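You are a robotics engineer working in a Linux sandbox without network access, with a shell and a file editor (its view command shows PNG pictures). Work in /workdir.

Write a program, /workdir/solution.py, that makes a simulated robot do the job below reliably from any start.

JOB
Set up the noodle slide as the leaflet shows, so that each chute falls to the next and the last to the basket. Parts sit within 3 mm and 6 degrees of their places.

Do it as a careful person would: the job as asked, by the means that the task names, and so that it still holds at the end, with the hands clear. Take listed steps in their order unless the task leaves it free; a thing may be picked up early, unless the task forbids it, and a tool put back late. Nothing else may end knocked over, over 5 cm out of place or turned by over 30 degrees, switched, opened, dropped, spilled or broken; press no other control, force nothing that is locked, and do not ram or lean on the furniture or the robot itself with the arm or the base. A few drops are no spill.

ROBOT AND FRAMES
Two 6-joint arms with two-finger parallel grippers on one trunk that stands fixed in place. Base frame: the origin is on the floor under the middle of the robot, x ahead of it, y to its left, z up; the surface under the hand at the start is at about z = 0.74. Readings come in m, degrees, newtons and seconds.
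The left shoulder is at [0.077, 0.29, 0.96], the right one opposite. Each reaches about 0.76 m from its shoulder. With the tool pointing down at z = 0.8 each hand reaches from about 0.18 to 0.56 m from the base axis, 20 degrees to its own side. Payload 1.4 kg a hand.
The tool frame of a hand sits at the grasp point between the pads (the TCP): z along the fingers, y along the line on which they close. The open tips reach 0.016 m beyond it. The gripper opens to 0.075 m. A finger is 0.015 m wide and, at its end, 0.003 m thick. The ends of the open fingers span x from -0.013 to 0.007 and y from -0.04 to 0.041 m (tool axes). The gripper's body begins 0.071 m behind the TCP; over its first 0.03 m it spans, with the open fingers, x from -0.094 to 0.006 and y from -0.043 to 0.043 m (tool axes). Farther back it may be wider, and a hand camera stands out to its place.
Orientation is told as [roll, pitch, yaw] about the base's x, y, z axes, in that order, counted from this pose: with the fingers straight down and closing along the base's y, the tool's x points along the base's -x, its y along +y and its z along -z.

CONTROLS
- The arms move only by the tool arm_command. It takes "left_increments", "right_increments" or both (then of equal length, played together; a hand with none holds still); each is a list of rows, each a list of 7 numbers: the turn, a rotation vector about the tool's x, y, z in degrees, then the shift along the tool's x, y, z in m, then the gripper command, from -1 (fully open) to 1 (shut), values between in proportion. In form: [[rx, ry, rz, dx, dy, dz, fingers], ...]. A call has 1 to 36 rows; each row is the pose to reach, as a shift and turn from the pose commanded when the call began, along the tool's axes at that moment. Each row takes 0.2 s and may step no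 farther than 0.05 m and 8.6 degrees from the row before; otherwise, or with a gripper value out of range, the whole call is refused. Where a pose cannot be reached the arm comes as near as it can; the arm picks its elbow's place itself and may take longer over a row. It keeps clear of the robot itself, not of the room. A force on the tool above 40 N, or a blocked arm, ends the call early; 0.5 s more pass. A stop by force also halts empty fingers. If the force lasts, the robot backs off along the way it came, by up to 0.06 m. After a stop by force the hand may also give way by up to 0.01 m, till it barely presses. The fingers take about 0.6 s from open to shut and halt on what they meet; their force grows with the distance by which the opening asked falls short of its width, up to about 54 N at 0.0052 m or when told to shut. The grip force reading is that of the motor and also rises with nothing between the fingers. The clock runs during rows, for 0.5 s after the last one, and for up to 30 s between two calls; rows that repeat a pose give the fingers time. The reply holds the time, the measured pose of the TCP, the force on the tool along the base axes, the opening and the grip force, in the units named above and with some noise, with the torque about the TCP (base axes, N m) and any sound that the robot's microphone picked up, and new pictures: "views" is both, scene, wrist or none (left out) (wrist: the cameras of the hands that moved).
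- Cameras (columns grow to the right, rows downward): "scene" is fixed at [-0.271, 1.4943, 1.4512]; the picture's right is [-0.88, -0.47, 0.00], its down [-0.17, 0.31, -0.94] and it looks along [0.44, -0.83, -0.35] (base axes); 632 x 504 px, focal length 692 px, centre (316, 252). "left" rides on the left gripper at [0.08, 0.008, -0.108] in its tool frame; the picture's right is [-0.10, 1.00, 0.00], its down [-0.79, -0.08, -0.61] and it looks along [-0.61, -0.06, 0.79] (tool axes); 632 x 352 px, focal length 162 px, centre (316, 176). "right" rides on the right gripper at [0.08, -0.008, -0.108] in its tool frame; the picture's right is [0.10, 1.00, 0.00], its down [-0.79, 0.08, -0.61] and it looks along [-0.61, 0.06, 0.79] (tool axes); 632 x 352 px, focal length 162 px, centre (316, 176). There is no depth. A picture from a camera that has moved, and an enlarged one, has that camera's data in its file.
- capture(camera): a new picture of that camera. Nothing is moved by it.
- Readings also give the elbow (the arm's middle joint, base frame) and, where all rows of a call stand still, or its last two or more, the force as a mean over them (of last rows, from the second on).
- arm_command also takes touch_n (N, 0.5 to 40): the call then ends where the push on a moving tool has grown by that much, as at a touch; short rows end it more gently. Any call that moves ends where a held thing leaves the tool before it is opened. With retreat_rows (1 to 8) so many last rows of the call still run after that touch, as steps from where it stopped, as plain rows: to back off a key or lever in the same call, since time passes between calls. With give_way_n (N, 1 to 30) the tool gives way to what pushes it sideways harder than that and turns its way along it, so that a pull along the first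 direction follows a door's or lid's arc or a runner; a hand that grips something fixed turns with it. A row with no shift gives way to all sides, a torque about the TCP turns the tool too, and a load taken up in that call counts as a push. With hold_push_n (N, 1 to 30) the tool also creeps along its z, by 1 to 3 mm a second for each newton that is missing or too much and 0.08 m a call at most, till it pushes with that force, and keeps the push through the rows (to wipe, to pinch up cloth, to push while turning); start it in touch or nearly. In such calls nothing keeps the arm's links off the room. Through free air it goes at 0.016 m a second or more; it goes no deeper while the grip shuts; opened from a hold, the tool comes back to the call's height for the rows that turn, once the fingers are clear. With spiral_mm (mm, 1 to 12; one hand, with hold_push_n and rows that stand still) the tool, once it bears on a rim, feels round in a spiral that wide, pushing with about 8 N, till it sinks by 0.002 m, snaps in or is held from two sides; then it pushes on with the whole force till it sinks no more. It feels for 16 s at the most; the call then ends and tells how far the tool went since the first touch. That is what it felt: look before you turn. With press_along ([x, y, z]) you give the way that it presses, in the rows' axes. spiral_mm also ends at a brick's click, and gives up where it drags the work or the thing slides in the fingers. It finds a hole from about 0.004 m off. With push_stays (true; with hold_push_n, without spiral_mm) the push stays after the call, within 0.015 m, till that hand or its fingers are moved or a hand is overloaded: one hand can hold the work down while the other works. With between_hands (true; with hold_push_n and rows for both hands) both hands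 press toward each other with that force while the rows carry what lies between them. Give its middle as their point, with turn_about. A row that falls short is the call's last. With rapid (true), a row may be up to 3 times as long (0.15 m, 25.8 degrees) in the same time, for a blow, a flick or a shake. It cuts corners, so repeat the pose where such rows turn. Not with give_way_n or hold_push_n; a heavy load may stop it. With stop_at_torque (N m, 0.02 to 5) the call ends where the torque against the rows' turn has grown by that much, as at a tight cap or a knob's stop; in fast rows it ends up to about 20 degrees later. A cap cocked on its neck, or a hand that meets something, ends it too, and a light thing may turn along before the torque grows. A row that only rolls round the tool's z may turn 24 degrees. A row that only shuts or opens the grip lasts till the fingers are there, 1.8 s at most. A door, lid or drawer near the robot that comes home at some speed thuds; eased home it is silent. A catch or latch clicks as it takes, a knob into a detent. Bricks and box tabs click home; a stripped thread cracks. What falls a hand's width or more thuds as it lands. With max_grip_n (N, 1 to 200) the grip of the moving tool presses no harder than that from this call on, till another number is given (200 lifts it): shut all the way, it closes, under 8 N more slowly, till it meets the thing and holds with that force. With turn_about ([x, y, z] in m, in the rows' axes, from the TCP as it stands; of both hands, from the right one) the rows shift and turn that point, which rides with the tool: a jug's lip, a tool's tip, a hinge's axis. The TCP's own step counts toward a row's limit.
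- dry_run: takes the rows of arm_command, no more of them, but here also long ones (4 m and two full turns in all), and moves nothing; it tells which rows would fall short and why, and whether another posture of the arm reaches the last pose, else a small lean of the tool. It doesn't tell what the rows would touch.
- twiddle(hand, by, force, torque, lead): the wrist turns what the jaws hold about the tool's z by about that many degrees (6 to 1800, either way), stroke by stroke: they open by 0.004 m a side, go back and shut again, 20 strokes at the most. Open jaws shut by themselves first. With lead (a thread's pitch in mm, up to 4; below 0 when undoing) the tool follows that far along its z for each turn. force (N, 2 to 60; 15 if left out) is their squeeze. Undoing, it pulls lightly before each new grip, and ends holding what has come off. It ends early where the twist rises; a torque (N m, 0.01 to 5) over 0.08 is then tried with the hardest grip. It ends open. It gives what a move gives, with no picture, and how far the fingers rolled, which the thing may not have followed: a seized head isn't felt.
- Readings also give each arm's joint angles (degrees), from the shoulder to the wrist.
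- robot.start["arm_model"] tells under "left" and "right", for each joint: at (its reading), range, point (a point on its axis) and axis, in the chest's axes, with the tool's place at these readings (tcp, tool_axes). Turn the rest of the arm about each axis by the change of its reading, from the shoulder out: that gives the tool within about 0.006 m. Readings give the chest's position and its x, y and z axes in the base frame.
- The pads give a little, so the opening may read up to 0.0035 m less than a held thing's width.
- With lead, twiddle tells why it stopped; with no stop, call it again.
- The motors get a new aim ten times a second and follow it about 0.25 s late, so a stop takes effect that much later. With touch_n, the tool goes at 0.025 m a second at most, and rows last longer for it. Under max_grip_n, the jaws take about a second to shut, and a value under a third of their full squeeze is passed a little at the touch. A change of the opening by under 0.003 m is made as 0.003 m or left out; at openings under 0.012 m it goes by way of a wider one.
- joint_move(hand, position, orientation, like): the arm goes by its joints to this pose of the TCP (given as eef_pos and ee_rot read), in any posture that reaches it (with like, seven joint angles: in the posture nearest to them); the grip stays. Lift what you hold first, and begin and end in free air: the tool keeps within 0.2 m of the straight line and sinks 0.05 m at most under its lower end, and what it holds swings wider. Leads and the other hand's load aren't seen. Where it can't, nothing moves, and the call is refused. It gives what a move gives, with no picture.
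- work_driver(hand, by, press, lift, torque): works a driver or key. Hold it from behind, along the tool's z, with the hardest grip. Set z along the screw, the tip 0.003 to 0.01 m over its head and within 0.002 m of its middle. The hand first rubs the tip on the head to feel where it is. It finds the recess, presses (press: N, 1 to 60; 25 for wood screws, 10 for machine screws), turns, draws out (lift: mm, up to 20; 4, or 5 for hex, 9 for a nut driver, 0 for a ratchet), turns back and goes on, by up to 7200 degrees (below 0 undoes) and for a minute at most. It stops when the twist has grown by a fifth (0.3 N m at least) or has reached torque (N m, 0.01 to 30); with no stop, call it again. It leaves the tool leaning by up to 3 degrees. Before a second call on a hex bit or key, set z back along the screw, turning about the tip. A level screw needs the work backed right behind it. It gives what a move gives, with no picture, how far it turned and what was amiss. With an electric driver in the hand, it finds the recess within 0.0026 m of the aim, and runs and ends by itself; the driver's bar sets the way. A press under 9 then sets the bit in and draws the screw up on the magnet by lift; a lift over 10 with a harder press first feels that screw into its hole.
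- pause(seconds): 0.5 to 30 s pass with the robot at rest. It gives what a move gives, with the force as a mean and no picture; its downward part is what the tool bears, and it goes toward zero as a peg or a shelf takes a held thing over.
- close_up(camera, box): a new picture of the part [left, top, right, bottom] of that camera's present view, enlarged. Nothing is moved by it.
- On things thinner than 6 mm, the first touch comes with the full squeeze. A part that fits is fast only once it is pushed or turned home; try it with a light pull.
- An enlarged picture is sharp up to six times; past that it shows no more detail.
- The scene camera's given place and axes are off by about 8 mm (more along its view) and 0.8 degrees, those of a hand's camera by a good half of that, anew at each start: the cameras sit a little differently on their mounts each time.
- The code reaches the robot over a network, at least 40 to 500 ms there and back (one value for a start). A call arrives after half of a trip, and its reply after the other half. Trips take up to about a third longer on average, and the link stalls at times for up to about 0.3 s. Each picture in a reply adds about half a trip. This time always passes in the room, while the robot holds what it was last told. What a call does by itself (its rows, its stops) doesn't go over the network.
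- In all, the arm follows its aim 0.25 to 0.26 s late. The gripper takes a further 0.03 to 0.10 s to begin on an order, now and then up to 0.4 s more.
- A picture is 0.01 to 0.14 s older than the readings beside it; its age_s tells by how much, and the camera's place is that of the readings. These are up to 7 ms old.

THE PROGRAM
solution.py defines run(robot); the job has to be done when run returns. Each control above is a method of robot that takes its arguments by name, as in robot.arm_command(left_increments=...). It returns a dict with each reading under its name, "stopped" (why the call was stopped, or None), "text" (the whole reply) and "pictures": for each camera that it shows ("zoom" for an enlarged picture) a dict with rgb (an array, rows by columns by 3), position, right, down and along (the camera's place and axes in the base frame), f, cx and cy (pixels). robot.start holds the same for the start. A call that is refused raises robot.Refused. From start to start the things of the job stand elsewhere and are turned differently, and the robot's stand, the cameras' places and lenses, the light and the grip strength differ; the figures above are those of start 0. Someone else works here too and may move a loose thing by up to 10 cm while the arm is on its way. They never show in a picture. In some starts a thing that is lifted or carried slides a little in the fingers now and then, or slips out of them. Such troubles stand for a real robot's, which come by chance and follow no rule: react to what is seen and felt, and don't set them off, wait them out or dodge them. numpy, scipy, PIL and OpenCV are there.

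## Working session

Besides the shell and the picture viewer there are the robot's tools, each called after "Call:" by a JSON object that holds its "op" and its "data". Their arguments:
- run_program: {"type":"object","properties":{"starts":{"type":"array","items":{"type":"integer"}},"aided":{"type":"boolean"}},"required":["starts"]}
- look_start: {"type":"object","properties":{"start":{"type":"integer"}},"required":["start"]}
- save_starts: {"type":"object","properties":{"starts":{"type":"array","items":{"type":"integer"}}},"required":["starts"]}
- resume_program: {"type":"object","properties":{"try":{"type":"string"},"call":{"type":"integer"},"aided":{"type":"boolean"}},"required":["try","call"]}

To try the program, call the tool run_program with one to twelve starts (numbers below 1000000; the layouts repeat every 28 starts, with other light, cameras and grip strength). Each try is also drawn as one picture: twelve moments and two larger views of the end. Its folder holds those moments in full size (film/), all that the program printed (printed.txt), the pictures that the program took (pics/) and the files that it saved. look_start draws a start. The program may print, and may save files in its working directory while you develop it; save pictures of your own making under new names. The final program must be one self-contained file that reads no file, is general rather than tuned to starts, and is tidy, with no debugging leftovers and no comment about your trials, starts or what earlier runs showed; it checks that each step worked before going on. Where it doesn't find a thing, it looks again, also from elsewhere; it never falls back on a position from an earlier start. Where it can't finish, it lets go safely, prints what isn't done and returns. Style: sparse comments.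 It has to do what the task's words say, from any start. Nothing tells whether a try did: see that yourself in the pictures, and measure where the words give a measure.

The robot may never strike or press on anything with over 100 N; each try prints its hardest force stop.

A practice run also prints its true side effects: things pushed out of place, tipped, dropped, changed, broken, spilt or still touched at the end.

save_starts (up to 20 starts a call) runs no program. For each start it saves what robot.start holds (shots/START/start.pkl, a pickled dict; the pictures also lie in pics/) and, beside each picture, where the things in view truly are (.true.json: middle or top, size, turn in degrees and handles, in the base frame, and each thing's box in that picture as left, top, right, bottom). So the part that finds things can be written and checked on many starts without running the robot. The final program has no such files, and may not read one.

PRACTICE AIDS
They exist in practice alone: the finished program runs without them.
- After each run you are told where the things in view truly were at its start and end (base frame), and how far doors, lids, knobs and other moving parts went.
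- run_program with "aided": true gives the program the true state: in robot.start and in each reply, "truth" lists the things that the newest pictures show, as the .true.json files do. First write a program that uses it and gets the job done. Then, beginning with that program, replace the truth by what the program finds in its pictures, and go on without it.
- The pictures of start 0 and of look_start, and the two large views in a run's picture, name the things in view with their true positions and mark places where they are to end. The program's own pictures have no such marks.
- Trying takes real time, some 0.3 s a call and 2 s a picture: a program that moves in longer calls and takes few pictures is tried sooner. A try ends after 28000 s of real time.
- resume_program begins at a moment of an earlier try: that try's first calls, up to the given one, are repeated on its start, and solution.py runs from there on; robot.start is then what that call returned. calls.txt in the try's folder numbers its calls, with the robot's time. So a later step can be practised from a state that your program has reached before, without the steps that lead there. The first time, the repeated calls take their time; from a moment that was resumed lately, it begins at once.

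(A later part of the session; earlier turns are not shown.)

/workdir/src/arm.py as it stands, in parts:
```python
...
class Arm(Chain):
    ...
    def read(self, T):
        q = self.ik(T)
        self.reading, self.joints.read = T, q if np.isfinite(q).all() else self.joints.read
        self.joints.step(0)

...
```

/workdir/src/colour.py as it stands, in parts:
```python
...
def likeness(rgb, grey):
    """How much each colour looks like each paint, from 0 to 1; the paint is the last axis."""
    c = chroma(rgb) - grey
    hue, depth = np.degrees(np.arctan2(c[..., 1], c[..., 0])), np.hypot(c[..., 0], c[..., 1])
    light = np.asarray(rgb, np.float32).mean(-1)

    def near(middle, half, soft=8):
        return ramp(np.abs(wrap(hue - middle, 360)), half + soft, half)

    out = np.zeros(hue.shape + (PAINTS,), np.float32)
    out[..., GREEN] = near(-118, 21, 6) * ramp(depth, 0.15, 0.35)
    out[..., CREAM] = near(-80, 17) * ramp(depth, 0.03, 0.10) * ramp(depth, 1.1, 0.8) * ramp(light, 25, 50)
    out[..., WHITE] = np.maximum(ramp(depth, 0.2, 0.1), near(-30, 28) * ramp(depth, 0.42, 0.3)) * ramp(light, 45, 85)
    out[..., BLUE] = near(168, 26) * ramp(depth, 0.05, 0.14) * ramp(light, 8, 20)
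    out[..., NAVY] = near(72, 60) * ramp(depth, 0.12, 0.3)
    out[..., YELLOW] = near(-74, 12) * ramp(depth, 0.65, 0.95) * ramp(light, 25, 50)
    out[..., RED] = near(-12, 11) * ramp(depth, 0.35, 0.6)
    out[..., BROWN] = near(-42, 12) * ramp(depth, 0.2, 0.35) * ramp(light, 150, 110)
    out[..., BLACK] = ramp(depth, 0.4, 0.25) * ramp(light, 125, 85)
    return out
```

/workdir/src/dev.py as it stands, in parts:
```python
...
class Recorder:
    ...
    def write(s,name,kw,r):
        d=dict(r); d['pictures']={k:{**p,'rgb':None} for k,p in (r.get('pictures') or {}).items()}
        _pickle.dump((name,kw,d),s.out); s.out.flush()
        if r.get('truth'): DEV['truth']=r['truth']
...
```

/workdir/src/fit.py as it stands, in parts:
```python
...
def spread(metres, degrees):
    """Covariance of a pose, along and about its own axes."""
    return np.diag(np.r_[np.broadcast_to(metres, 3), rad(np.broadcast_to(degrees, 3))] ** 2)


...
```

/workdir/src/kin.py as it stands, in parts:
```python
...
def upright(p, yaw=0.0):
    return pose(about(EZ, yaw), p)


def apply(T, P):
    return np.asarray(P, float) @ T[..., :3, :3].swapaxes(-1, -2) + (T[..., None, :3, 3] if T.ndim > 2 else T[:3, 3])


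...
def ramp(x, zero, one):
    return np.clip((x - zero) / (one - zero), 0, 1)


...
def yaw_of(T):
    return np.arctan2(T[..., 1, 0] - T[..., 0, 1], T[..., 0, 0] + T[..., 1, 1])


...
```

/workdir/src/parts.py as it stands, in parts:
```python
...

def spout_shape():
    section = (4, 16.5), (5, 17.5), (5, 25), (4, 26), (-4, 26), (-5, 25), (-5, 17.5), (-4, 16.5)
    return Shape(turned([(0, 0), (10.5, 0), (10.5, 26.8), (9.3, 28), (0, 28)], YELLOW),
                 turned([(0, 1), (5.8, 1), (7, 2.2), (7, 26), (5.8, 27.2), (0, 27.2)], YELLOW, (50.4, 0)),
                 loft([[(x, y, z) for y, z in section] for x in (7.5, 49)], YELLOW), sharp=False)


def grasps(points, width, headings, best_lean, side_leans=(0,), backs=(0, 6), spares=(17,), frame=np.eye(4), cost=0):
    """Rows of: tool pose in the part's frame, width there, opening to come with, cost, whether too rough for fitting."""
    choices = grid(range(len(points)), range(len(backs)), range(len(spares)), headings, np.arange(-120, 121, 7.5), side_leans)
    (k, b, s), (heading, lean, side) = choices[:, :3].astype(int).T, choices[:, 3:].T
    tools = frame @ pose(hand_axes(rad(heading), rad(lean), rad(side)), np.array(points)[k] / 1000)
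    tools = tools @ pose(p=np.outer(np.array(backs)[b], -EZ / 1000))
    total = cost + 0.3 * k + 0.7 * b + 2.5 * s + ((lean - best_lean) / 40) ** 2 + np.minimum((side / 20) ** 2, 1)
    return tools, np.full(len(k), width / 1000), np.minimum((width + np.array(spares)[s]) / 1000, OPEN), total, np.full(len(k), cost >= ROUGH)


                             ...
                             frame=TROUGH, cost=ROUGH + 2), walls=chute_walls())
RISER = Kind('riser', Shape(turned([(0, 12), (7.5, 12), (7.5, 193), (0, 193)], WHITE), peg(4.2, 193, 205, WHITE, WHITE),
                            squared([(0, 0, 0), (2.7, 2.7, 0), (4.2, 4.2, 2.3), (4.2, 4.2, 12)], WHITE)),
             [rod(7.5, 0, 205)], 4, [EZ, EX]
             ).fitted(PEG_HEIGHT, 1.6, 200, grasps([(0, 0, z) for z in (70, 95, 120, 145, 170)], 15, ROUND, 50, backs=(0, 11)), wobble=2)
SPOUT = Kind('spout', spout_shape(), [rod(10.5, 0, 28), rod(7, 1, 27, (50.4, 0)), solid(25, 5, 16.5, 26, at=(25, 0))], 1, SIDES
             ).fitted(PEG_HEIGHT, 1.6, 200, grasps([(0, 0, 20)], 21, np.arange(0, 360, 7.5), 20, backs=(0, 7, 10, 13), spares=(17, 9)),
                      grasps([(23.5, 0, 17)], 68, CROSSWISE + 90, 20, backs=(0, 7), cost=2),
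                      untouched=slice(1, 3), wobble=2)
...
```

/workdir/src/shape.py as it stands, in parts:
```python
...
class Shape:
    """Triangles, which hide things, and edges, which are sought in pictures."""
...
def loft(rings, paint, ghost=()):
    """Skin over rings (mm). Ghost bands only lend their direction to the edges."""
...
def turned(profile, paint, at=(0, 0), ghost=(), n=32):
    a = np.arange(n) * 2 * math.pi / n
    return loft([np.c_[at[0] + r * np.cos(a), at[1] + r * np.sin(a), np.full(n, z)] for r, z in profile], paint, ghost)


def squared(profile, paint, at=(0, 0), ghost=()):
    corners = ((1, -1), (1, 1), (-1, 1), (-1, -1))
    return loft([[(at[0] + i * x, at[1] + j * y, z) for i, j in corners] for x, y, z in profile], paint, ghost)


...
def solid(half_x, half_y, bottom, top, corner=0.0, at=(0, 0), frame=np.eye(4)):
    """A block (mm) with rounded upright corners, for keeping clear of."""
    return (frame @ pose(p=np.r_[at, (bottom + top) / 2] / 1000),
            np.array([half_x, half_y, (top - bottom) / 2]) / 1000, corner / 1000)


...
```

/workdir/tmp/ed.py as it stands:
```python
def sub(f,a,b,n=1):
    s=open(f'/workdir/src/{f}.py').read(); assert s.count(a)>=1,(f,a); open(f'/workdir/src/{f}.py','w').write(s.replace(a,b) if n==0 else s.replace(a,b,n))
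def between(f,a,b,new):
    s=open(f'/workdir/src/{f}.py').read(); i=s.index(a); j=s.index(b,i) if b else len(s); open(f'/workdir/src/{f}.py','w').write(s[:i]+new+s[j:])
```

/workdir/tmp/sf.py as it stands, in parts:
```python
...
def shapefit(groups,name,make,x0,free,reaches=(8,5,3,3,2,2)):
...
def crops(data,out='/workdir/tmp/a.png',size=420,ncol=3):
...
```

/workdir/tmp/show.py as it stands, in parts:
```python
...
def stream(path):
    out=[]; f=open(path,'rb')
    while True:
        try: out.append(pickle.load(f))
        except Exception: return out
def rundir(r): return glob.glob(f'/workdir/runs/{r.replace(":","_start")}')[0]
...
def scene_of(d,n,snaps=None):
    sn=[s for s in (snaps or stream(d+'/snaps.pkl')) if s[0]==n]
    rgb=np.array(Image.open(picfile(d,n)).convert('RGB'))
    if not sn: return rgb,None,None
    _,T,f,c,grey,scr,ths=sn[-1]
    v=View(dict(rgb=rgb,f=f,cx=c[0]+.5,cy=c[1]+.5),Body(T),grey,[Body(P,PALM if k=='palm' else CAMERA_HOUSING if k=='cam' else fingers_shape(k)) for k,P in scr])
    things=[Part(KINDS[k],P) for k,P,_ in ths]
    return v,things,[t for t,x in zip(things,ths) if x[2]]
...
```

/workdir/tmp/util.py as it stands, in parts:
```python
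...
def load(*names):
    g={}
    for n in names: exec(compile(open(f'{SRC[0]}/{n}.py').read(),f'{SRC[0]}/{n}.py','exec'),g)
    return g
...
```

```bash
cd /workdir && cat runs/023_start4/log.txt
```

```text
begin ([-1, 0, 115], 0, [0.577, -0.097, 0.771], 0)
4 0 back ([-1, -6, 115], 4, [0.577, -0.097, 0.771], 0) held ([0, 1, 115], 0) open ([0, 0, 115], 0) ([0, 0, 115], 0) later ([0, 0, 115], 0, [0.577, -0.097, 0.771], 0)
   regrip 0.0204 ([0, 0, 115], 0, [0.577, -0.097, 0.771], 0)
4 -0.5 back ([0, -4, 115], 3, [0.577, -0.097, 0.771], 0) held ([-1, 0, 115], 0) open ([0, 1, 115], 1) ([0, 1, 115], 1) later ([0, 1, 115], 1, [0.577, -0.097, 0.771], 0)
   regrip 0.0202 ([1, 2, 115], 2, [0.577, -0.096, 0.771], 0)
4 0.3 back ([1, -4, 115], 2, [0.577, -0.096, 0.771], 0) held ([0, 1, 115], 1) open ([0, 1, 115], 1) ([0, 1, 115], 1) later ([0, 1, 115], 1, [0.577, -0.096, 0.771], 0)
   regrip 0.0202 ([1, 1, 115], 1, [0.577, -0.096, 0.771], 0)
3 0 back ([1, -2, 115], 1, [0.577, -0.096, 0.771], 0) held ([1, 0, 115], 1) open ([0, 0, 115], 0) ([0, 0, 115], 0) later ([0, 0, 115], 0, [0.577, -0.096, 0.771], 0)
   regrip 0.0202 ([1, 0, 115], 1, [0.577, -0.096, 0.771], 0)
5 0 back ([1, -5, 115], 2, [0.577, -0.096, 0.771], 0) held ([0, 1, 115], 1) open ([1, 0, 115], 1) ([1, 0, 115], 1) later ([1, 0, 115], 1, [0.577, -0.096, 0.771], 0)
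   regrip 0.0202 ([2, 2, 115], 1, [0.577, -0.096, 0.771], 0)
4 -1 back ([1, -3, 115], 2, [0.577, -0.096, 0.771], 0) held ([1, -1, 115], 0) open ([1, 1, 115], 1) ([1, 1, 115], 1) later ([1, 1, 115], 1, [0.577, -0.096, 0.771], 0)
   regrip 0.0202 ([1, 2, 115], 2, [0.577, -0.096, 0.771], 0)
4 0 back ([1, -4, 115], 2, [0.577, -0.096, 0.771], 0) held ([1, 1, 115], 1) open ([1, 1, 115], 1) ([1, 1, 115], 1) later ([1, 1, 115], 1, [0.577, -0.096, 0.771], 0)
   regrip 0.0202 ([1, 1, 115], 1, [0.577, -0.096, 0.771], 0)
```

```bash
cd /workdir; for s in 0 1 4 5 6 7 10 13; do echo "== $s"; grep -E "seated\? spout" runs/021_start$s/log.txt | cut -c1-90 | head -4; done; N=30 ./lg 021:10 585 640 'spout|close|inspect|tight'; cd tmp; python show.py 021:4 662 664 668 673 679 694; cat sf.py z.py
```

```text
== 0
[695 p219 1188s]   seated? spout [-0.3 -0.1  0.4  1.4  3.6  0.5] 0.83 341 
[713 p227 1205s]   seated? spout [-0.3 -0.   0.7  0.9  1.9  0.3] 0.9 63 
== 1
[678 p233 1020s]   seated? spout [ 0.6 -0.4  0.   0.8  3.4 -0.5] 0.73 435 
[696 p241 1043s]   seated? spout [ 0.8 -0.1 -1.  -2.1  1.8 -0.7] 0.84 394 
== 4
[695 p218 1125s]   seated? spout [-0.4  0.2 -0.8 -0.   4.2 -0.2] 0.91 356 
[713 p226 1146s]   seated? spout [-0.1  0.3 -0.3 -0.6  2.9 -0.2] 0.9 99 
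== 5
[819 p298 1276s]   seated? spout [-1.3  0.8  0.2  1.1  4.6  0.1] 0.88 380 
[849 p312 1302s]   seated? spout [-3.8  0.6  0.4 -1.6  2.8 -0.9] 0.91 67 
[867 p320 1330s]   seated? spout [-0.4  0.  -0.3 -1.5  2.8 -0.9] 0.92 78 
== 6
[832 p256 1129s]   seated? spout [ 4.5  9.4 -1.  -5.4  3.8  1.1] 0.82 155 
[933 p285 1253s]   seated? spout [ 0.2 -0.6  0.2 -3.9  2.4  2. ] 0.87 246 
== 7
[830 p264 1186s]   seated? spout [ 3.8  0.4 -0.9 -0.5  4.7  0.1] 0.6 449 
[860 p278 1212s]   seated? spout [-0.6 -0.1  0.1 -0.4  3.6  1.8] 0.83 345 
[878 p286 1237s]   seated? spout [ 0.1 -0.  -0.4  0.7  3.1  1.6] 0.78 363 
== 10
== 13
[661 p231 1258s]   seated? spout [-2.   1.2  0.8  1.5  4.6 -0.5] 0.83 316 
[691 p245 1289s]   seated? spout [-1.5  1.3 -0.   0.1  3.2 -1.4] 0.99 84 
[709 p253 1318s]   seated? spout [-0.2  0.3 -0.3 -0.3  2.9 -1.3] 0.95 81 
593 aim 15 spout right 13.79 (626 -291 745 y111 t1) lean 29.58 21.0 (470 -223 745 y90 t0)
595 tight 0.85 0.71
595 inspect 0.85 220 [-3.1 0. 7. -1.5 1.7 -0.2] (627 -294 752 y110 t2) 
595 PICK 15 spout right 5.69 (626 -294 752 y110 t3) lean 55.77 68.0 False
597 close 0.3 291 [1. 5.6 0. 0.2 -0.4 0.2] (621 -295 752 y110 t3) 
597 SETBACK the spout is not seen clearly
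627 stock spout 0.0 68
627 find spout 0.83(628 -291 745 y111 t1)* 0.41(628 -291 744 y-103 t1)
627 aim 15 spout right 14.46 (628 -291 745 y111 t1) lean 30.45 21.0 (470 -223 745 y90 t0)
629 tight 0.83 0.7
629 inspect 0.83 220 [0.5 3.9 5.9 -1.3 1. -0.] (624 -291 750 y111 t2) 
629 PICK 15 spout right 12.16 (623 -291 751 y110 t4) lean 55.99 68.0 False
631 close 0.3 288 [-1.6 4.1 0.5 0.1 -0.5 0.2] (620 -294 751 y110 t3) 
631 SETBACK the spout is not seen clearly
# generic shape fit: groups of pictures sharing a part pose (first picture's snapshot gives the pose; in-hand groups share camera-relative pose)
from show import *
def shapefit(groups,name,make,x0,free,reaches=(8,5,3,3,2,2)):
    data=[]
    for r,ns in groups:
        d=rundir(r); snaps=stream(d+'/snaps.pkl'); vs=[]
        for n in ns:
            v,things,sought=scene_of(d,n,snaps); vs.append(v)
        part=[t for t in sought if t.kind.name==name][0]
        data.append((vs,things,part))
    x=np.array(x0,float)
    for reach in reaches:
        H=np.eye(len(free))/9; b=-(x-x0)[free]/9; res=[]
        for vs,things,part in data:
            part.shape=make(x); fit(vs,things,[part],[part],spread(0.003,4),(reach,))
            rows=[];gs=[];ws=[]
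            for o in outlines_of(vs,things,[part],reach):
                now,J=o.linearise(); w,gap=o.pull(now,max(reach/3,1))
                # shape derivative: nearest model edge point
                E=part.shape.ends; al=E[:,1]-E[:,0]
                s=np.clip(((o.P[:,None]-E[:,0])*al).sum(2)/(al*al).sum(1),0,1); e=norm(E[:,0]+s[...,None]*al-o.P[:,None]).argmin(1); s=s[np.arange(len(e)),e][:,None]
                cols=[]
                for k in free:
                    y=x.copy(); y[k]+=0.01; E2=make(y).ends; dP=((E2[e,0]*(1-s)+E2[e,1]*s)-(E[e,0]*(1-s)+E[e,1]*s))/0.01
                    cols.append((dP*J[:,:3]).sum(1))
                rows.append(np.c_[J,np.array(cols).T]); gs.append(gap); ws.append(w/4)
            A,g,w=np.concatenate(rows),np.concatenate(gs),np.concatenate(ws)
            N=A.T@(A*w[:,None]); c=A.T@(w*g); N[:6,:6]+=inv(spread(0.003,4))
            K=N[6:,:6]@inv(N[:6,:6]); H+=N[6:,6:]-K@N[:6,6:]; b+=c[6:]-K@c[:6]; res.append('%.2f/%.2f'%(part.match,np.sqrt((w*g*g).sum()/w.sum())))
        x[free]+=np.linalg.solve(H,b)
    print(x.round(2),np.sqrt(np.diag(inv(H))).round(2),res)
    return x,data
def crops(data,out='/workdir/tmp/a.png',size=420,ncol=3):
    ims=[]
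    for vs,things,part in data:
        for v in vs:
            p=v.project(part.corners()); c=(p.min(0)+p.max(0))/2; h=np.ptp(p,axis=0).max()/2; k=size/(2*h)
            M=np.array([[k,0,-(c[0]-h)*k],[0,k,-(c[1]-h)*k]]); im=cv2.warpAffine(v.rgb,M,(size,size),flags=cv2.INTER_CUBIC)
            o=Outline(v,part,things)
            if len(o):
                o.search(4); w=o.pull(o.linearise()[0],1.0)[0]
                for q,x in zip(o.p,w): cv2.circle(im,tuple(np.round((q-c+h)*k).astype(int)),1,(255,255,0) if x>.5 else (255,0,255),-1)
            ims.append(im)
    mont(ims,ncol,out)
# z.py run n:x0,y0,x1,y1 ... enlarged crops with overlay
from show import *
d=rundir(sys.argv[1]); snaps=stream(d+'/snaps.pkl'); ims=[]
for a in sys.argv[2:]:
    n,b=a.split(':'); x0,y0,x1,y1=map(int,b.split(',')); v,things,sought=scene_of(d,int(n),snaps)
    k=640/(x1-x0); im=cv2.resize(v.rgb[y0:y1,x0:x1],None,fx=k,fy=k,interpolation=cv2.INTER_CUBIC)
    for t in sought:
        o=Outline(v,t,things)
        if not len(o): continue
        o.search(4); w=o.pull(o.linearise()[0],1.0)[0]
        for p,x in zip(o.p,w): cv2.circle(im,tuple(np.round((p-(x0,y0)+.5)*k-.5).astype(int)),1,(255,255,0) if x>.5 else (255,0,255),-1)
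    cv2.putText(im,n,(4,16),0,0.6,(255,0,0),2); ims.append(im)
mont(ims,2,'/workdir/tmp/a.png')
```

View /workdir/tmp/a.png

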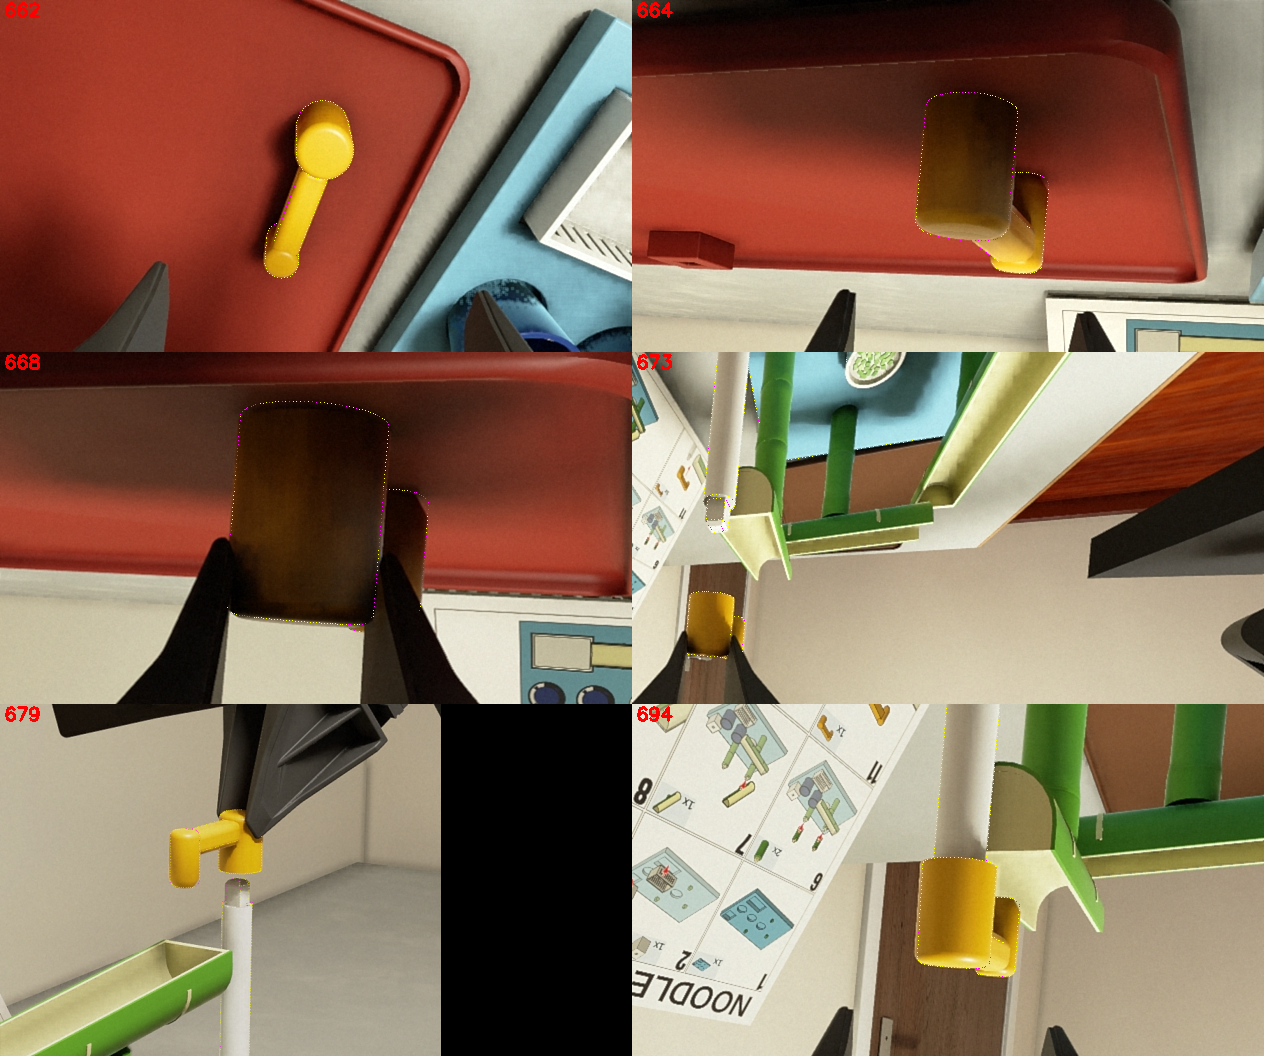

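```bash
cd /workdir/tmp && cat > ss.py <<'EOF'
from sf import *
import re
def make(x):
    R,H,c,r,L,z0,z1,c2,w,b0,b1,c3=x
    def arc(r,z,c,up): return [(r-c+c*math.cos(a),z+up*(c*math.sin(a)-c)) for a in rad([0,30,60,90])][::up]
    m=(b0+b1)/2; sec=[(w*math.cos(a),m+(b1-b0)/2*math.sin(a)) for a in np.arange(16)*math.pi/8]
    return Shape(turned([(0,0),(R,0),*arc(R,H,c,1),(0,H)],YELLOW),turned([(0,z0),*arc(r,z0,c3,-1),*arc(r,z1,c2,1),(0,z1)],YELLOW,(L,0)),
        loft([[(x,y,z) for y,z in sec] for x in (7.5,49)],YELLOW),sharp=False)
def groups():
    out=[]
    for s in 0,1,4,5,6,7,10,13:
        r='021:%d'%s; d=rundir(r); on=False; cnt=0; ins=0
        for l in open(d+'/log.txt'):
            m=re.match(r'\[(\d+) ',l)
            if not m: continue
            n=int(m.group(1))
            if 'PICK' in l or ' aim ' in l: on='spout' in l
            if on and 'measured' in l and float(l.split('measured')[1].split('/')[0])>0.55:
                cnt+=1
                if cnt==2: out+=[(r,[n-1,n])]
            if on and 'stock spout' in l and cnt<50 and cnt and float(l.split()[-2])>0.6: out+=[(r,[n-1,n])]; cnt=99
    return out
if __name__=='__main__':
    gs=groups(); print(gs)
    x,data=shapefit(gs,'spout',make,[10.5,28,2,7,50.4,1,27.2,2,5,16.5,26,2],range(12),(8,5,4,3,3,2))
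    pickle.dump(x,open('sx.pkl','wb')); crops(data[:6],size=320,ncol=4)
EOF
python ss.py
```

```text
[('021:0', [681, 682]), ('021:1', [666, 667]), ('021:1', [677, 678]), ('021:4', [678, 679]), ('021:4', [694, 695]), ('021:5', [766, 767]), ('021:5', [818, 819]), ('021:6', [766, 767]), ('021:6', [831, 832]), ('021:13', [625, 626]), ('021:13', [660, 661])]Traceback (most recent call last):
  File "/workdir/tmp/ss.py", line 25, in <module>
    x,data=shapefit(gs,'spout',make,[10.5,28,2,7,50.4,1,27.2,2,5,16.5,26,2],range(12),(8,5,4,3,3,2))
           ~~~~~~~~^^^^^^^^^^^^^^^^^^^^^^^^^^^^^^^^^^^^^^^^^^^^^^^^^^^^^^^^^^^^^^^^^^^^^^^^^^^^^^^^^
  File "/workdir/tmp/sf.py", line 8, in shapefit
    v,things,sought=scene_of(d,n,snaps); vs.append(v)
                    ~~~~~~~~^^^^^^^^^^^
  File "/workdir/tmp/show.py", line 22, in scene_of
    rgb=np.array(Image.open(picfile(d,n)).convert('RGB'))
                            ~~~~~~~^^^^^
  File "/workdir/tmp/show.py", line 19, in picfile
    return f'{d}/pics/{_F[d][n]:03d}_{k}.png'
                       ~~~~~^^^
KeyError: 831
```

View /workdir/tmp/a.png

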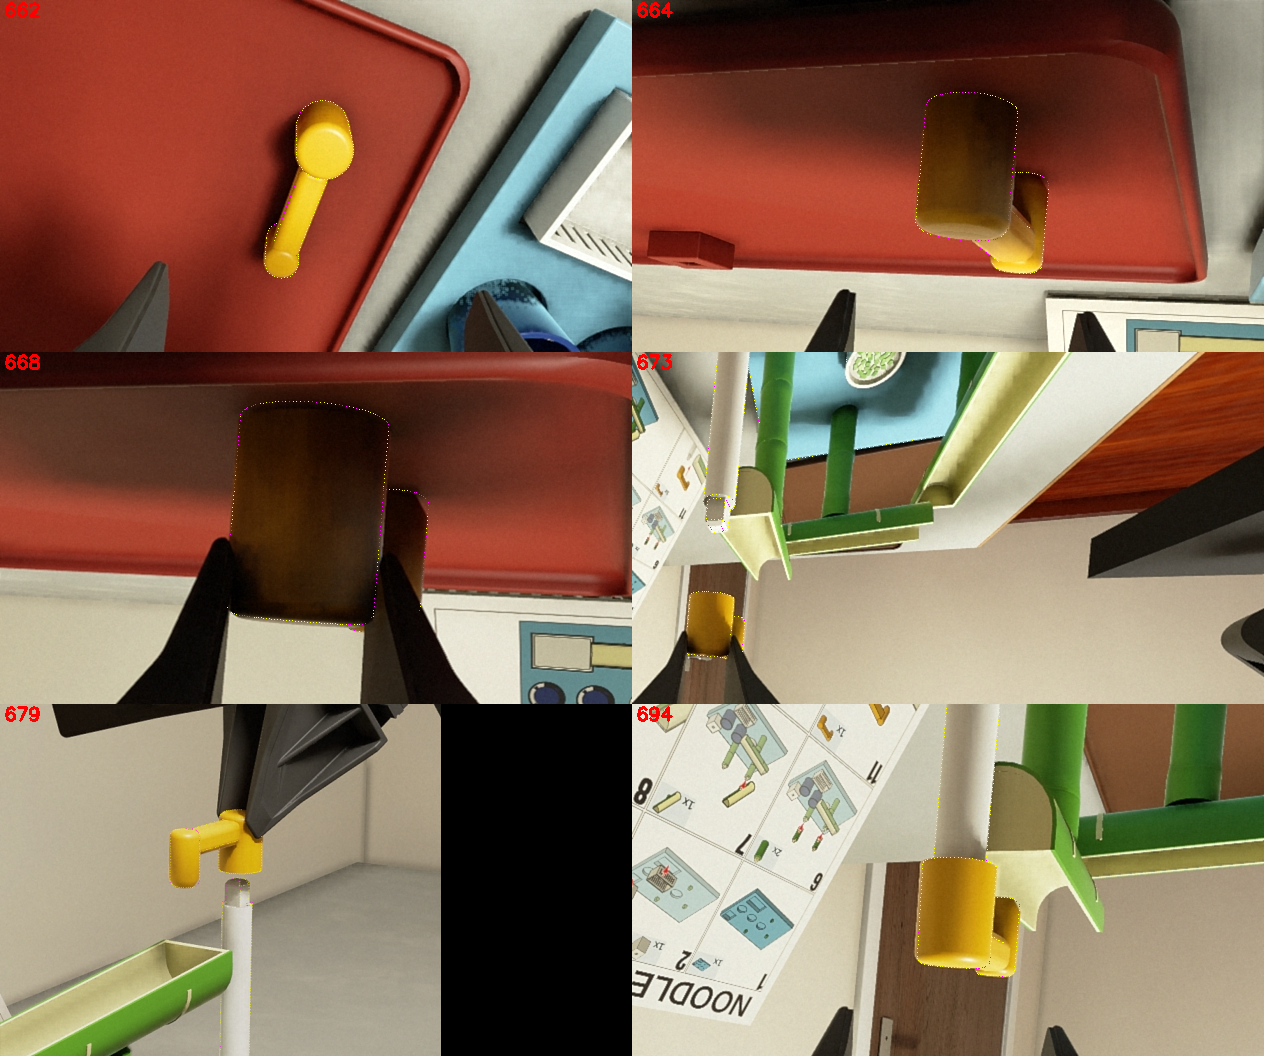

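```bash
cd /workdir/tmp && python - <<'EOF'
s=open('ss.py').read()
s=s.replace("gs=groups(); print(gs)","gs=[g for g in groups() if g[1][0]!=831]+[('021:4',[662]),('021:10',[595])]")
s=s.replace("range(12),","list(range(1,12)),")
open('ss.py','w').write(s)
EOF
python ss.py
```

```text
[10.5  27.75  1.64  7.24 51.39 -0.38 27.12  2.53  6.9  15.31 26.45  5.41] [0.07 0.21 0.04 0.1  0.2  0.21 0.25 0.08 0.14 0.13 0.24] ['0.92/0.61', '0.73/0.68', '0.81/0.54', '0.91/0.58', '0.88/0.68', '0.87/0.79', '0.90/0.69', '0.77/0.63', '0.90/0.49', '0.85/0.64', '0.92/0.77', '0.92/0.61']
```

```bash
cd /workdir/tmp && python - <<'EOF'
from ss import *
x=pickle.load(open('sx.pkl','rb'))
gs=[('021:1',[666,667]),('021:4',[678,679]),('021:5',[818,819]),('021:4',[662]),('021:10',[595]),('021:10',[597])]
data=[]
for r,ns in gs:
    d=rundir(r); snaps=stream(d+'/snaps.pkl'); vs=[]
    for n in ns: v,things,sought=scene_of(d,n,snaps); vs.append(v)
    part=[t for t in sought if t.kind.name=='spout'][0]; part.shape=make(x); fit(vs,things,[part],[part],spread(0.003,4),(12,6,3)); data.append((vs,things,part)); print(part.match,part.T[2,3])
crops(data,size=430,ncol=3)
EOF
```

```text
0.7905604719764012 0.9926189547899841
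0.916955017301038 0.995401540595357
0.9074074074074074 0.977840746774466
0.8875739644970414 0.7482648931851407
0.9216589861751152 0.7495942796140703
0.32616487455197135 0.7514715163195497
```

View /workdir/tmp/a.png

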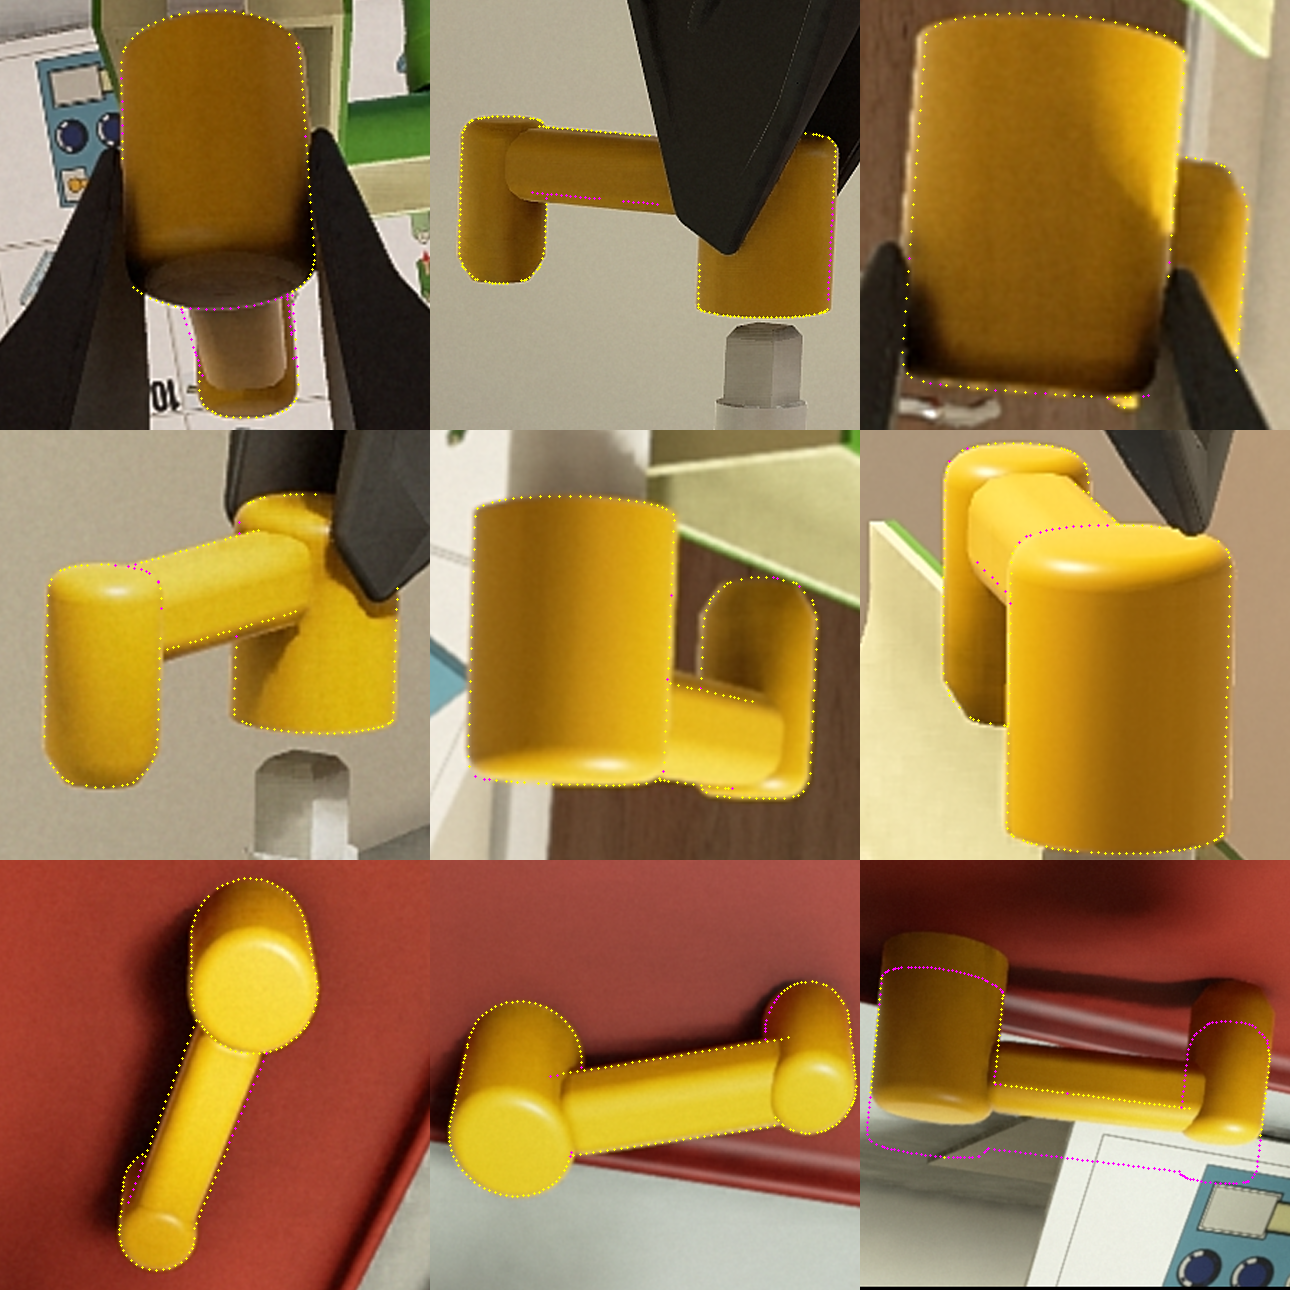

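```bash
cd /workdir/tmp && python - <<'EOF'
s=open('sf.py').read()
s=s.replace("part.shape=make(x); fit(vs,things,[part],[part],spread(0.003,4),(reach,))","""D=spread(0.003,4)
            if len(vs)==1 and FLOOR: part.T=upright((*part.T[:2,3],FLOOR[0]),yaw_of(part.T)); D=spread([0.005,0.005,0.0003],[0.3,0.3,4])
            part.shape=make(x); fit(vs,things,[part],[part],D,(3*reach,reach))""").replace("inv(spread(0.003,4))","inv(D)").replace("def shapefit","FLOOR=[]\ndef shapefit")
open('sf.py','w').write(s)
s=open('ss.py').read()
i=s.index('def make'); j=s.index('def groups')
s=s[:i]+'''def make(x):
    R,H,c,r,L,z0,z1,c2,w,b0,b1,cx,cz,cr=x
    def arc(r,z,c): return [(r-c+c*math.cos(a),z+c*math.sin(a)-c) for a in rad([0,45,90])]
    sec=[(sy*(w-cr)+cr*math.cos(a),(b1-cr if sz>0 else b0+cr)+cr*math.sin(a)) for k,(sy,sz) in enumerate(((1,1),(-1,1),(-1,-1),(1,-1))) for a in rad(90*k+np.array([0,45,90]))]
    return Shape(turned([(0,0),(R,0),*arc(R,H,c),(0,H)],YELLOW),turned([(0,z0),(r-cx,z0),(r,z0+cz),*arc(r,z1,c2),(0,z1)],YELLOW,(L,0)),
        loft([[(x,y,z) for y,z in sec] for x in (7.5,49)],YELLOW),sharp=False)
def tops():
    out=[]
    for s in 0,1,4,5,6,7,10,13:
        r='021:%d'%s; on=False
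        for l in open(rundir(r)+'/log.txt'):
            if 'PICK' in l or ' aim ' in l: on='spout' in l
            if on and ' inspect ' in l:
                if 'aim' and '745 y' in prev: out.append((r,[int(l[1:].split()[0])]))
                break
            if ' aim ' in l: prev=l
    return out
'''+s[j:]
s=s.replace("+[('021:4',[662]),('021:10',[595])]","+tops(); FLOOR.append(0.745); print(tops())")
s=s.replace("[10.5,28,2,7,50.4,1,27.2,2,5,16.5,26,2],list(range(1,12))","[10.7,28.3,2,7.3,52,0,27.5,2.5,6,15.3,26.6,2.5,4,3],list(range(14))").replace("crops(data[:6],size=320,ncol=4)","crops(data[1:2]+data[3:4]+data[-4:],size=320,ncol=4)")
open('ss.py','w').write(s)
EOF
python ss.py
```

```text
[('021:4', [621]), ('021:6', [751]), ('021:7', [802]), ('021:10', [595]), ('021:13', [611])]
[10.83 27.64  2.01  7.29 51.65  0.   26.89  2.5   5.84 14.1  25.85  2.41  3.87  3.12] [0.02 0.07 0.18 0.04 0.09 0.16 0.18 0.22 0.11 0.12 0.13 0.14 0.18 0.31] ['0.96/0.35', '0.87/0.46', '0.97/0.48', '0.92/0.55', '0.90/0.54', '0.91/0.55', '0.92/0.53', '0.88/0.44', '0.95/0.35', '0.91/0.49', '0.70/0.81', '0.98/0.41', '0.98/0.42', '0.94/0.73', '0.98/0.45']
```

```bash
cd /workdir/tmp && cat > e4.py <<'EOF'
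from ed import *
between('parts',"def spout_shape():","def grasps(",'''def spout_shape():
    section = [(2.8, 14.1), (5, 15), (5.9, 17.2), (5.9, 22.8), (5, 25), (2.8, 25.9)]
    section += [(-y, z) for y, z in section[::-1]]
    return Shape(turned([(0, 0), (10.9, 0), (10.9, 25.8), (10.3, 27.2), (8.9, 27.8), (0, 27.8)], YELLOW),
                 turned([(0, 0), (4.9, 0), (7.35, 3.9), (7.35, 24.5), (6.6, 26.3), (4.85, 27), (0, 27)], YELLOW, (51.8, 0)),
                 loft([[(x, y, z) for y, z in section] for x in (7.5, 49)], YELLOW), sharp=False)


''')
sub('parts',"[rod(10.5, 0, 28), rod(7, 1, 27, (50.4, 0)), solid(25, 5, 16.5, 26, at=(25, 0))]","[rod(11, 0, 28), rod(7.5, 0, 27, (52, 0)), solid(26, 6, 14, 26, at=(26, 0))]")
sub('parts',"grasps([(0, 0, 20)], 21,","grasps([(0, 0, 20)], 22,")
sub('parts',"grasps([(23.5, 0, 17)], 68,","grasps([(24.2, 0, 17)], 70,")
sub('colour',"ramp(depth, 0.65, 0.95) * ramp(light, 25, 50)","ramp(depth, 0.65, 0.95) * ramp(light, 15, 35)")
EOF
python e4.py; cat > rs.py <<'EOF'
from sf import *
import ss
def make(x):
    r,sh,h,tip,neck,top=x
    return Shape(turned([(0, 12), (r, 12), (r, sh), (0, sh)], WHITE), squared([(h+1,h+1,sh),(h,h,sh),(h,h,neck),(tip,tip,top),(0,0,top)],WHITE,ghost=[0]))
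gs=[g for g in ss.groups() if g[1][0] in (681,666,678,766,625)]
x,data=shapefit(gs,'riser',make,[7.5,193,4.4,2.9,202.7,205],[1,2,3,4],(6,4,3,3,2))
for vs,things,part in data: part.corners=lambda m=0,p=part: apply(p.T,CORNERS*0.012+(0,0,0.196))
crops(data,size=320,ncol=4)
EOF
python rs.py
```

```text
[  7.5  192.54   4.49   3.21 203.16 205.  ] [0.07 0.03 0.1  0.09] ['0.94/0.59', '0.96/0.54', '0.93/0.54', '0.91/0.52', '0.85/0.46', '0.98/0.40']
```

View /workdir/tmp/a.png

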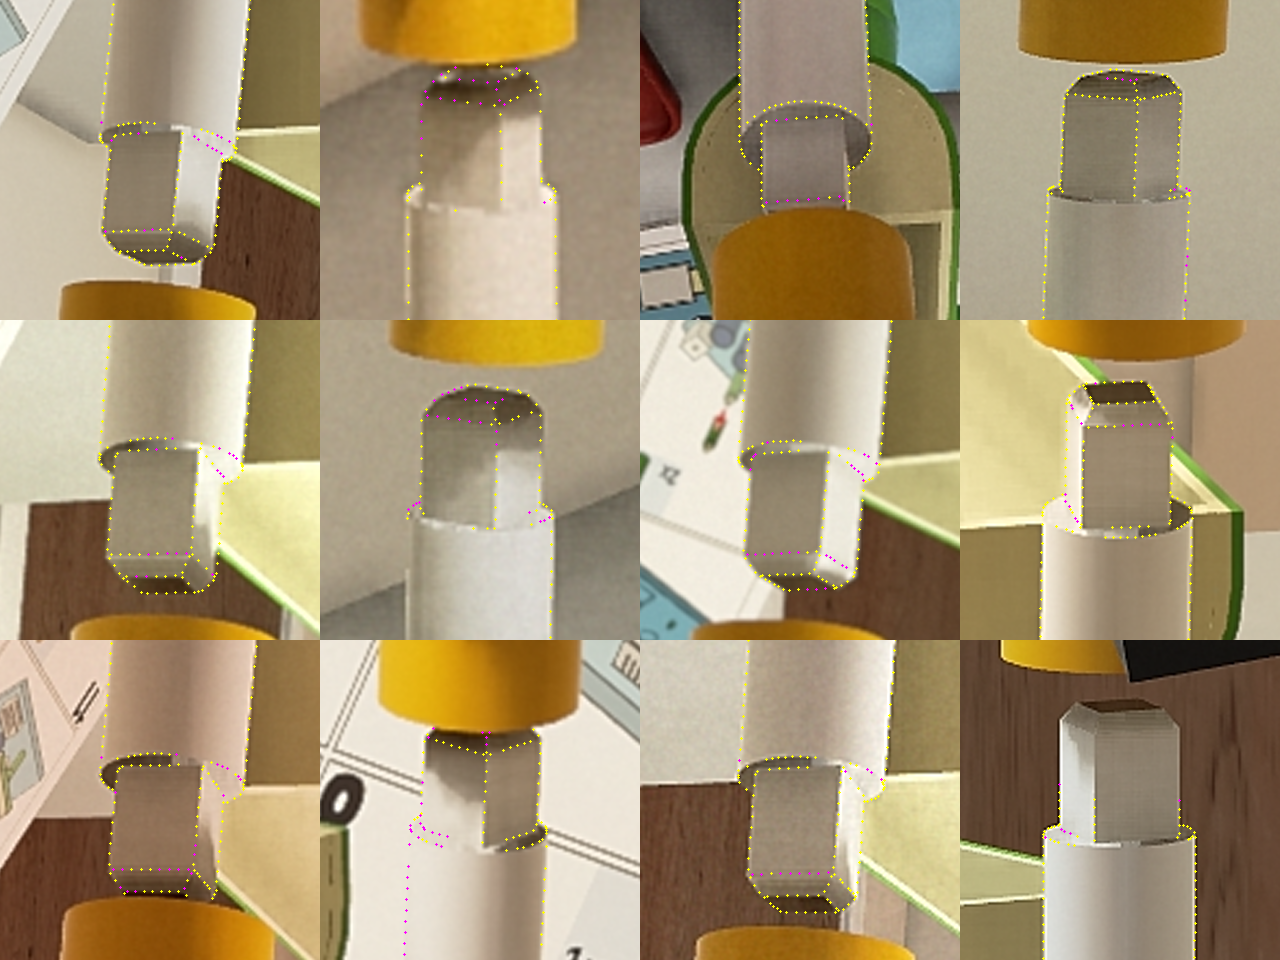

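```bash
cd /workdir/tmp && python - <<'EOF'
from ed import *
sub('parts',"peg(4.2, 193, 205, WHITE, WHITE)","peg(4.5, 193, 205, WHITE, WHITE)")
sub('parts',"(2.7, 2.7, 0), (4.2, 4.2, 2.3), (4.2, 4.2, 12)","(3, 3, 0), (4.5, 4.5, 2.3), (4.5, 4.5, 12)")
EOF
cd ..; echo "--13"; N=30 W=125 ./lg 021:13 611 661 'spout|hand|meas|press|BLOCK|gripped|close|step' ; echo "--7"; N=40 W=120 ./lg 021:7 66 128 'PICK|put|hand|meas|press|BLOCK|gripped|close|step|seated|stock|creep'
```

```text
--13
611 PICK 15 spout right 1.9 (558 -317 749 y-7 t1) lean 52.97 21.0 False
613 close 0.54 223 [-1.2 2.8 -1.6 0.1 0.4 0.6] (557 -314 747 y-6 t1) 
617 gripped 0.23 [-1.1 -1.1 -0.4 -2.4 -2.4 -0.1] [0.7 0.3 0.2 0.4 0.3 0.2]
618 put spout slot 1.5
622 in hand [0.72 0.72 0.71] 3 0.92 SLID [-1. -0. -2.4 1.7 2. -0.5]
622 measured 0.85/293 0.92/337 0.00/1 0.98/96 [0.8 0.3 0.2 0.4 0.3 0.8] 
626 in hand [0.73 0.69 0.69] 3 0.88 [-0.3 -0. 0.6 -0.3 -0.4 -0.3]
626 measured 0.87/209 0.90/239 0.00/1 0.89/9 [0.6 0.3 0.2 0.3 0.2 0.6] 
632 step 10.5 [0.4 0. 10.7 -0.1 -0.4 -0.1] [6.6 0.1 2.3]
633 step 7.5 [2.2 0.2 10.1 0. -1. -0.1] [6.4 0.6 4.1]
634 step 4.5 [3.3 0.1 9.4 0.2 -1.4 -0.2] [4.9 0.1 3.8]
636 in hand [0.71 0.7 0.69] 3 0.85 [-0.2 0.1 0.5 -0.3 -0.7 -0.1]
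636 measured 0.79/265 0.05/201 0.00/1 0.00/1 [1.1 0.4 0.3 0.4 0.5 1.3] 
636 SETBACK the place of the spout is not where it was
640 put spout slot 7.65
644 in hand [0.77 0.72 0.7] 3 0.91 [-0.1 -0.1 0.2 -0.5 -0.5 -0.2]
644 measured 0.86/239 0.88/356 0.00/1 0.95/106 [0.8 0.3 0.3 0.3 0.3 0.8] 
648 in hand [0.75 0.71 0.71] 3 0.91 [-0.2 -0. 0.5 -0.3 -0.1 -0.1]
648 measured 0.86/224 0.91/234 0.00/1 0.00/1 [0.6 0.2 0.2 0.3 0.3 0.6] 
653 step 10.5 [-0. 0.1 10.4 0.2 -0.4 0.2] [8.3 -0.2 2.3]
654 step 7.5 [-0.2 1.2 7.3 0.2 -0.4 0.3] [7.5 -0.1 2.2]
655 step 4.5 [0. 0.5 3.6 0.1 -0.2 0.2] [8.2 0.2 2.6]
656 step 1.5 [-0.5 0.8 0.8 0.1 -0.3 0.2] [4.5 -0.1 1.]
657 step -1.5 [-0.2 0.9 -2. 0.2 -0.4 0.2] [6.8 -0.1 2.1]
661 stock spout 0.63 311
661 seated? spout [-2. 1.2 0.8 1.5 4.6 -0.5] 0.83 316 
661 SETBACK the spout is not seated
--7
66 put pump slot 0.45
70 in hand [0.73 0.72 0.72] 3 0.96 [0.2 0.2 -0.5 -0. -0.4 0.1]
70 measured 0.90/592 0.97/1090 [0.1 0.1 0.1 0.1 0.1 0.1] ERR(1 -1 1 y0 t2/2)
76 in hand [0.77 0.72 0.72] 3 0.94 [0.2 -0. -0.4 0.1 -0.4 -0.1]
76 measured 0.87/500 0.97/636 [0.1 0.1 0.1 0.1 0.1 0.1] ERR(1 -1 1 y1 t0/0)
79 creep 16.5 [-0.5 -0.5 16.5 0. 0.3 0.1] [-0.8 -0.1 3.8]
81 creep 16.5 [-0. 0.4 16.4 0.1 0.2 0.2] [0.9 0.3 1.3]
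82 step 13.5 [-0.2 1.2 15.7 0.1 0.1 0.2] [-0.6 -1. 10.]
83 step 10.5 [0.6 3.1 12.4 0.6 0.1 0.1] [0.7 1.1 10.7]
85 in hand [0.57 0.74 0.74] 3 0.96 SLID [0.5 -0.1 0.7 0.2 -6.5 -0.6]
85 measured 0.90/441 0.98/648 [0.1 0.1 0.1 0.1 0.1 0.1] ERR(1 -1 0 y0 t5/5)
85 pressed [0.3 -1.3 13.4 -5.4 0. -0.7]
85 BLOCKED [-0.01 0.39]
89 in hand [0.77 0.72 0.72] 3 0.94 [0.2 -0. -0.5 0.3 -0.8 0.1]
89 measured 0.90/480 0.90/683 [0.1 0.1 0.1 0.1 0.1 0.1] ERR(0 -1 1 y1 t1/1)
101 creep 16.5 [0.3 0.3 16.6 0.2 0. 0.1] [-0.5 -0.1 0.6]
102 step 13.5 [0.4 0.4 15. 0.3 0. -0.3] [-0.5 0.2 10.9]
103 step 10.5 [0.5 2.3 13.2 0.7 0.1 -0.3] [-0.4 0.7 10.5]
103 BLOCKED [0.34 -0.65]
107 in hand [0.6 0.73 0.73] 3 0.94 SLID [0.2 -0. 0.6 0.1 -5.3 0.]
107 measured 0.88/486 0.91/693 [0.1 0.1 0.1 0.1 0.1 0.1] ERR(1 -2 1 y0 t5/5)
114 creep 16.5 [-0.8 0.1 16.4 -0.2 0.2 -0.1] [-1.9 -1.8 5.8]
116 creep 16.5 [0.4 -0.4 16.8 -0.1 0.1 -0.2] [-1. 0.3 0.3]
117 step 13.5 [0.1 -0.4 16.1 -0.1 0.1 -0.3] [0.2 -0.4 9.3]
118 step 10.5 [0.5 1.7 13.2 0.6 0.2 -0.3] [-1.6 0.6 10.4]
119 step 7.5 [0.9 3.6 10.6 1. 0.3 -0.2] [-1.3 1. 11.7]
120 step 4.5 [1.1 5.3 8.2 1.4 0.3 -0.2] [-1.8 0.4 12.2]
121 step 1.5 [1.6 7.3 4.8 2. 0.2 -0.1] [-2.4 1.2 11.1]
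122 step -1.5 [1.7 8.5 2.6 2.2 0.2 -0.1] [-1.8 1.1 10.7]
123 step -4.5 [1.7 9.1 1.1 2.4 0.2 -0.1] [-2.6 -1.3 21.6]
127 stock pump 0.38 415
127 SETBACK the pump is not seated
```

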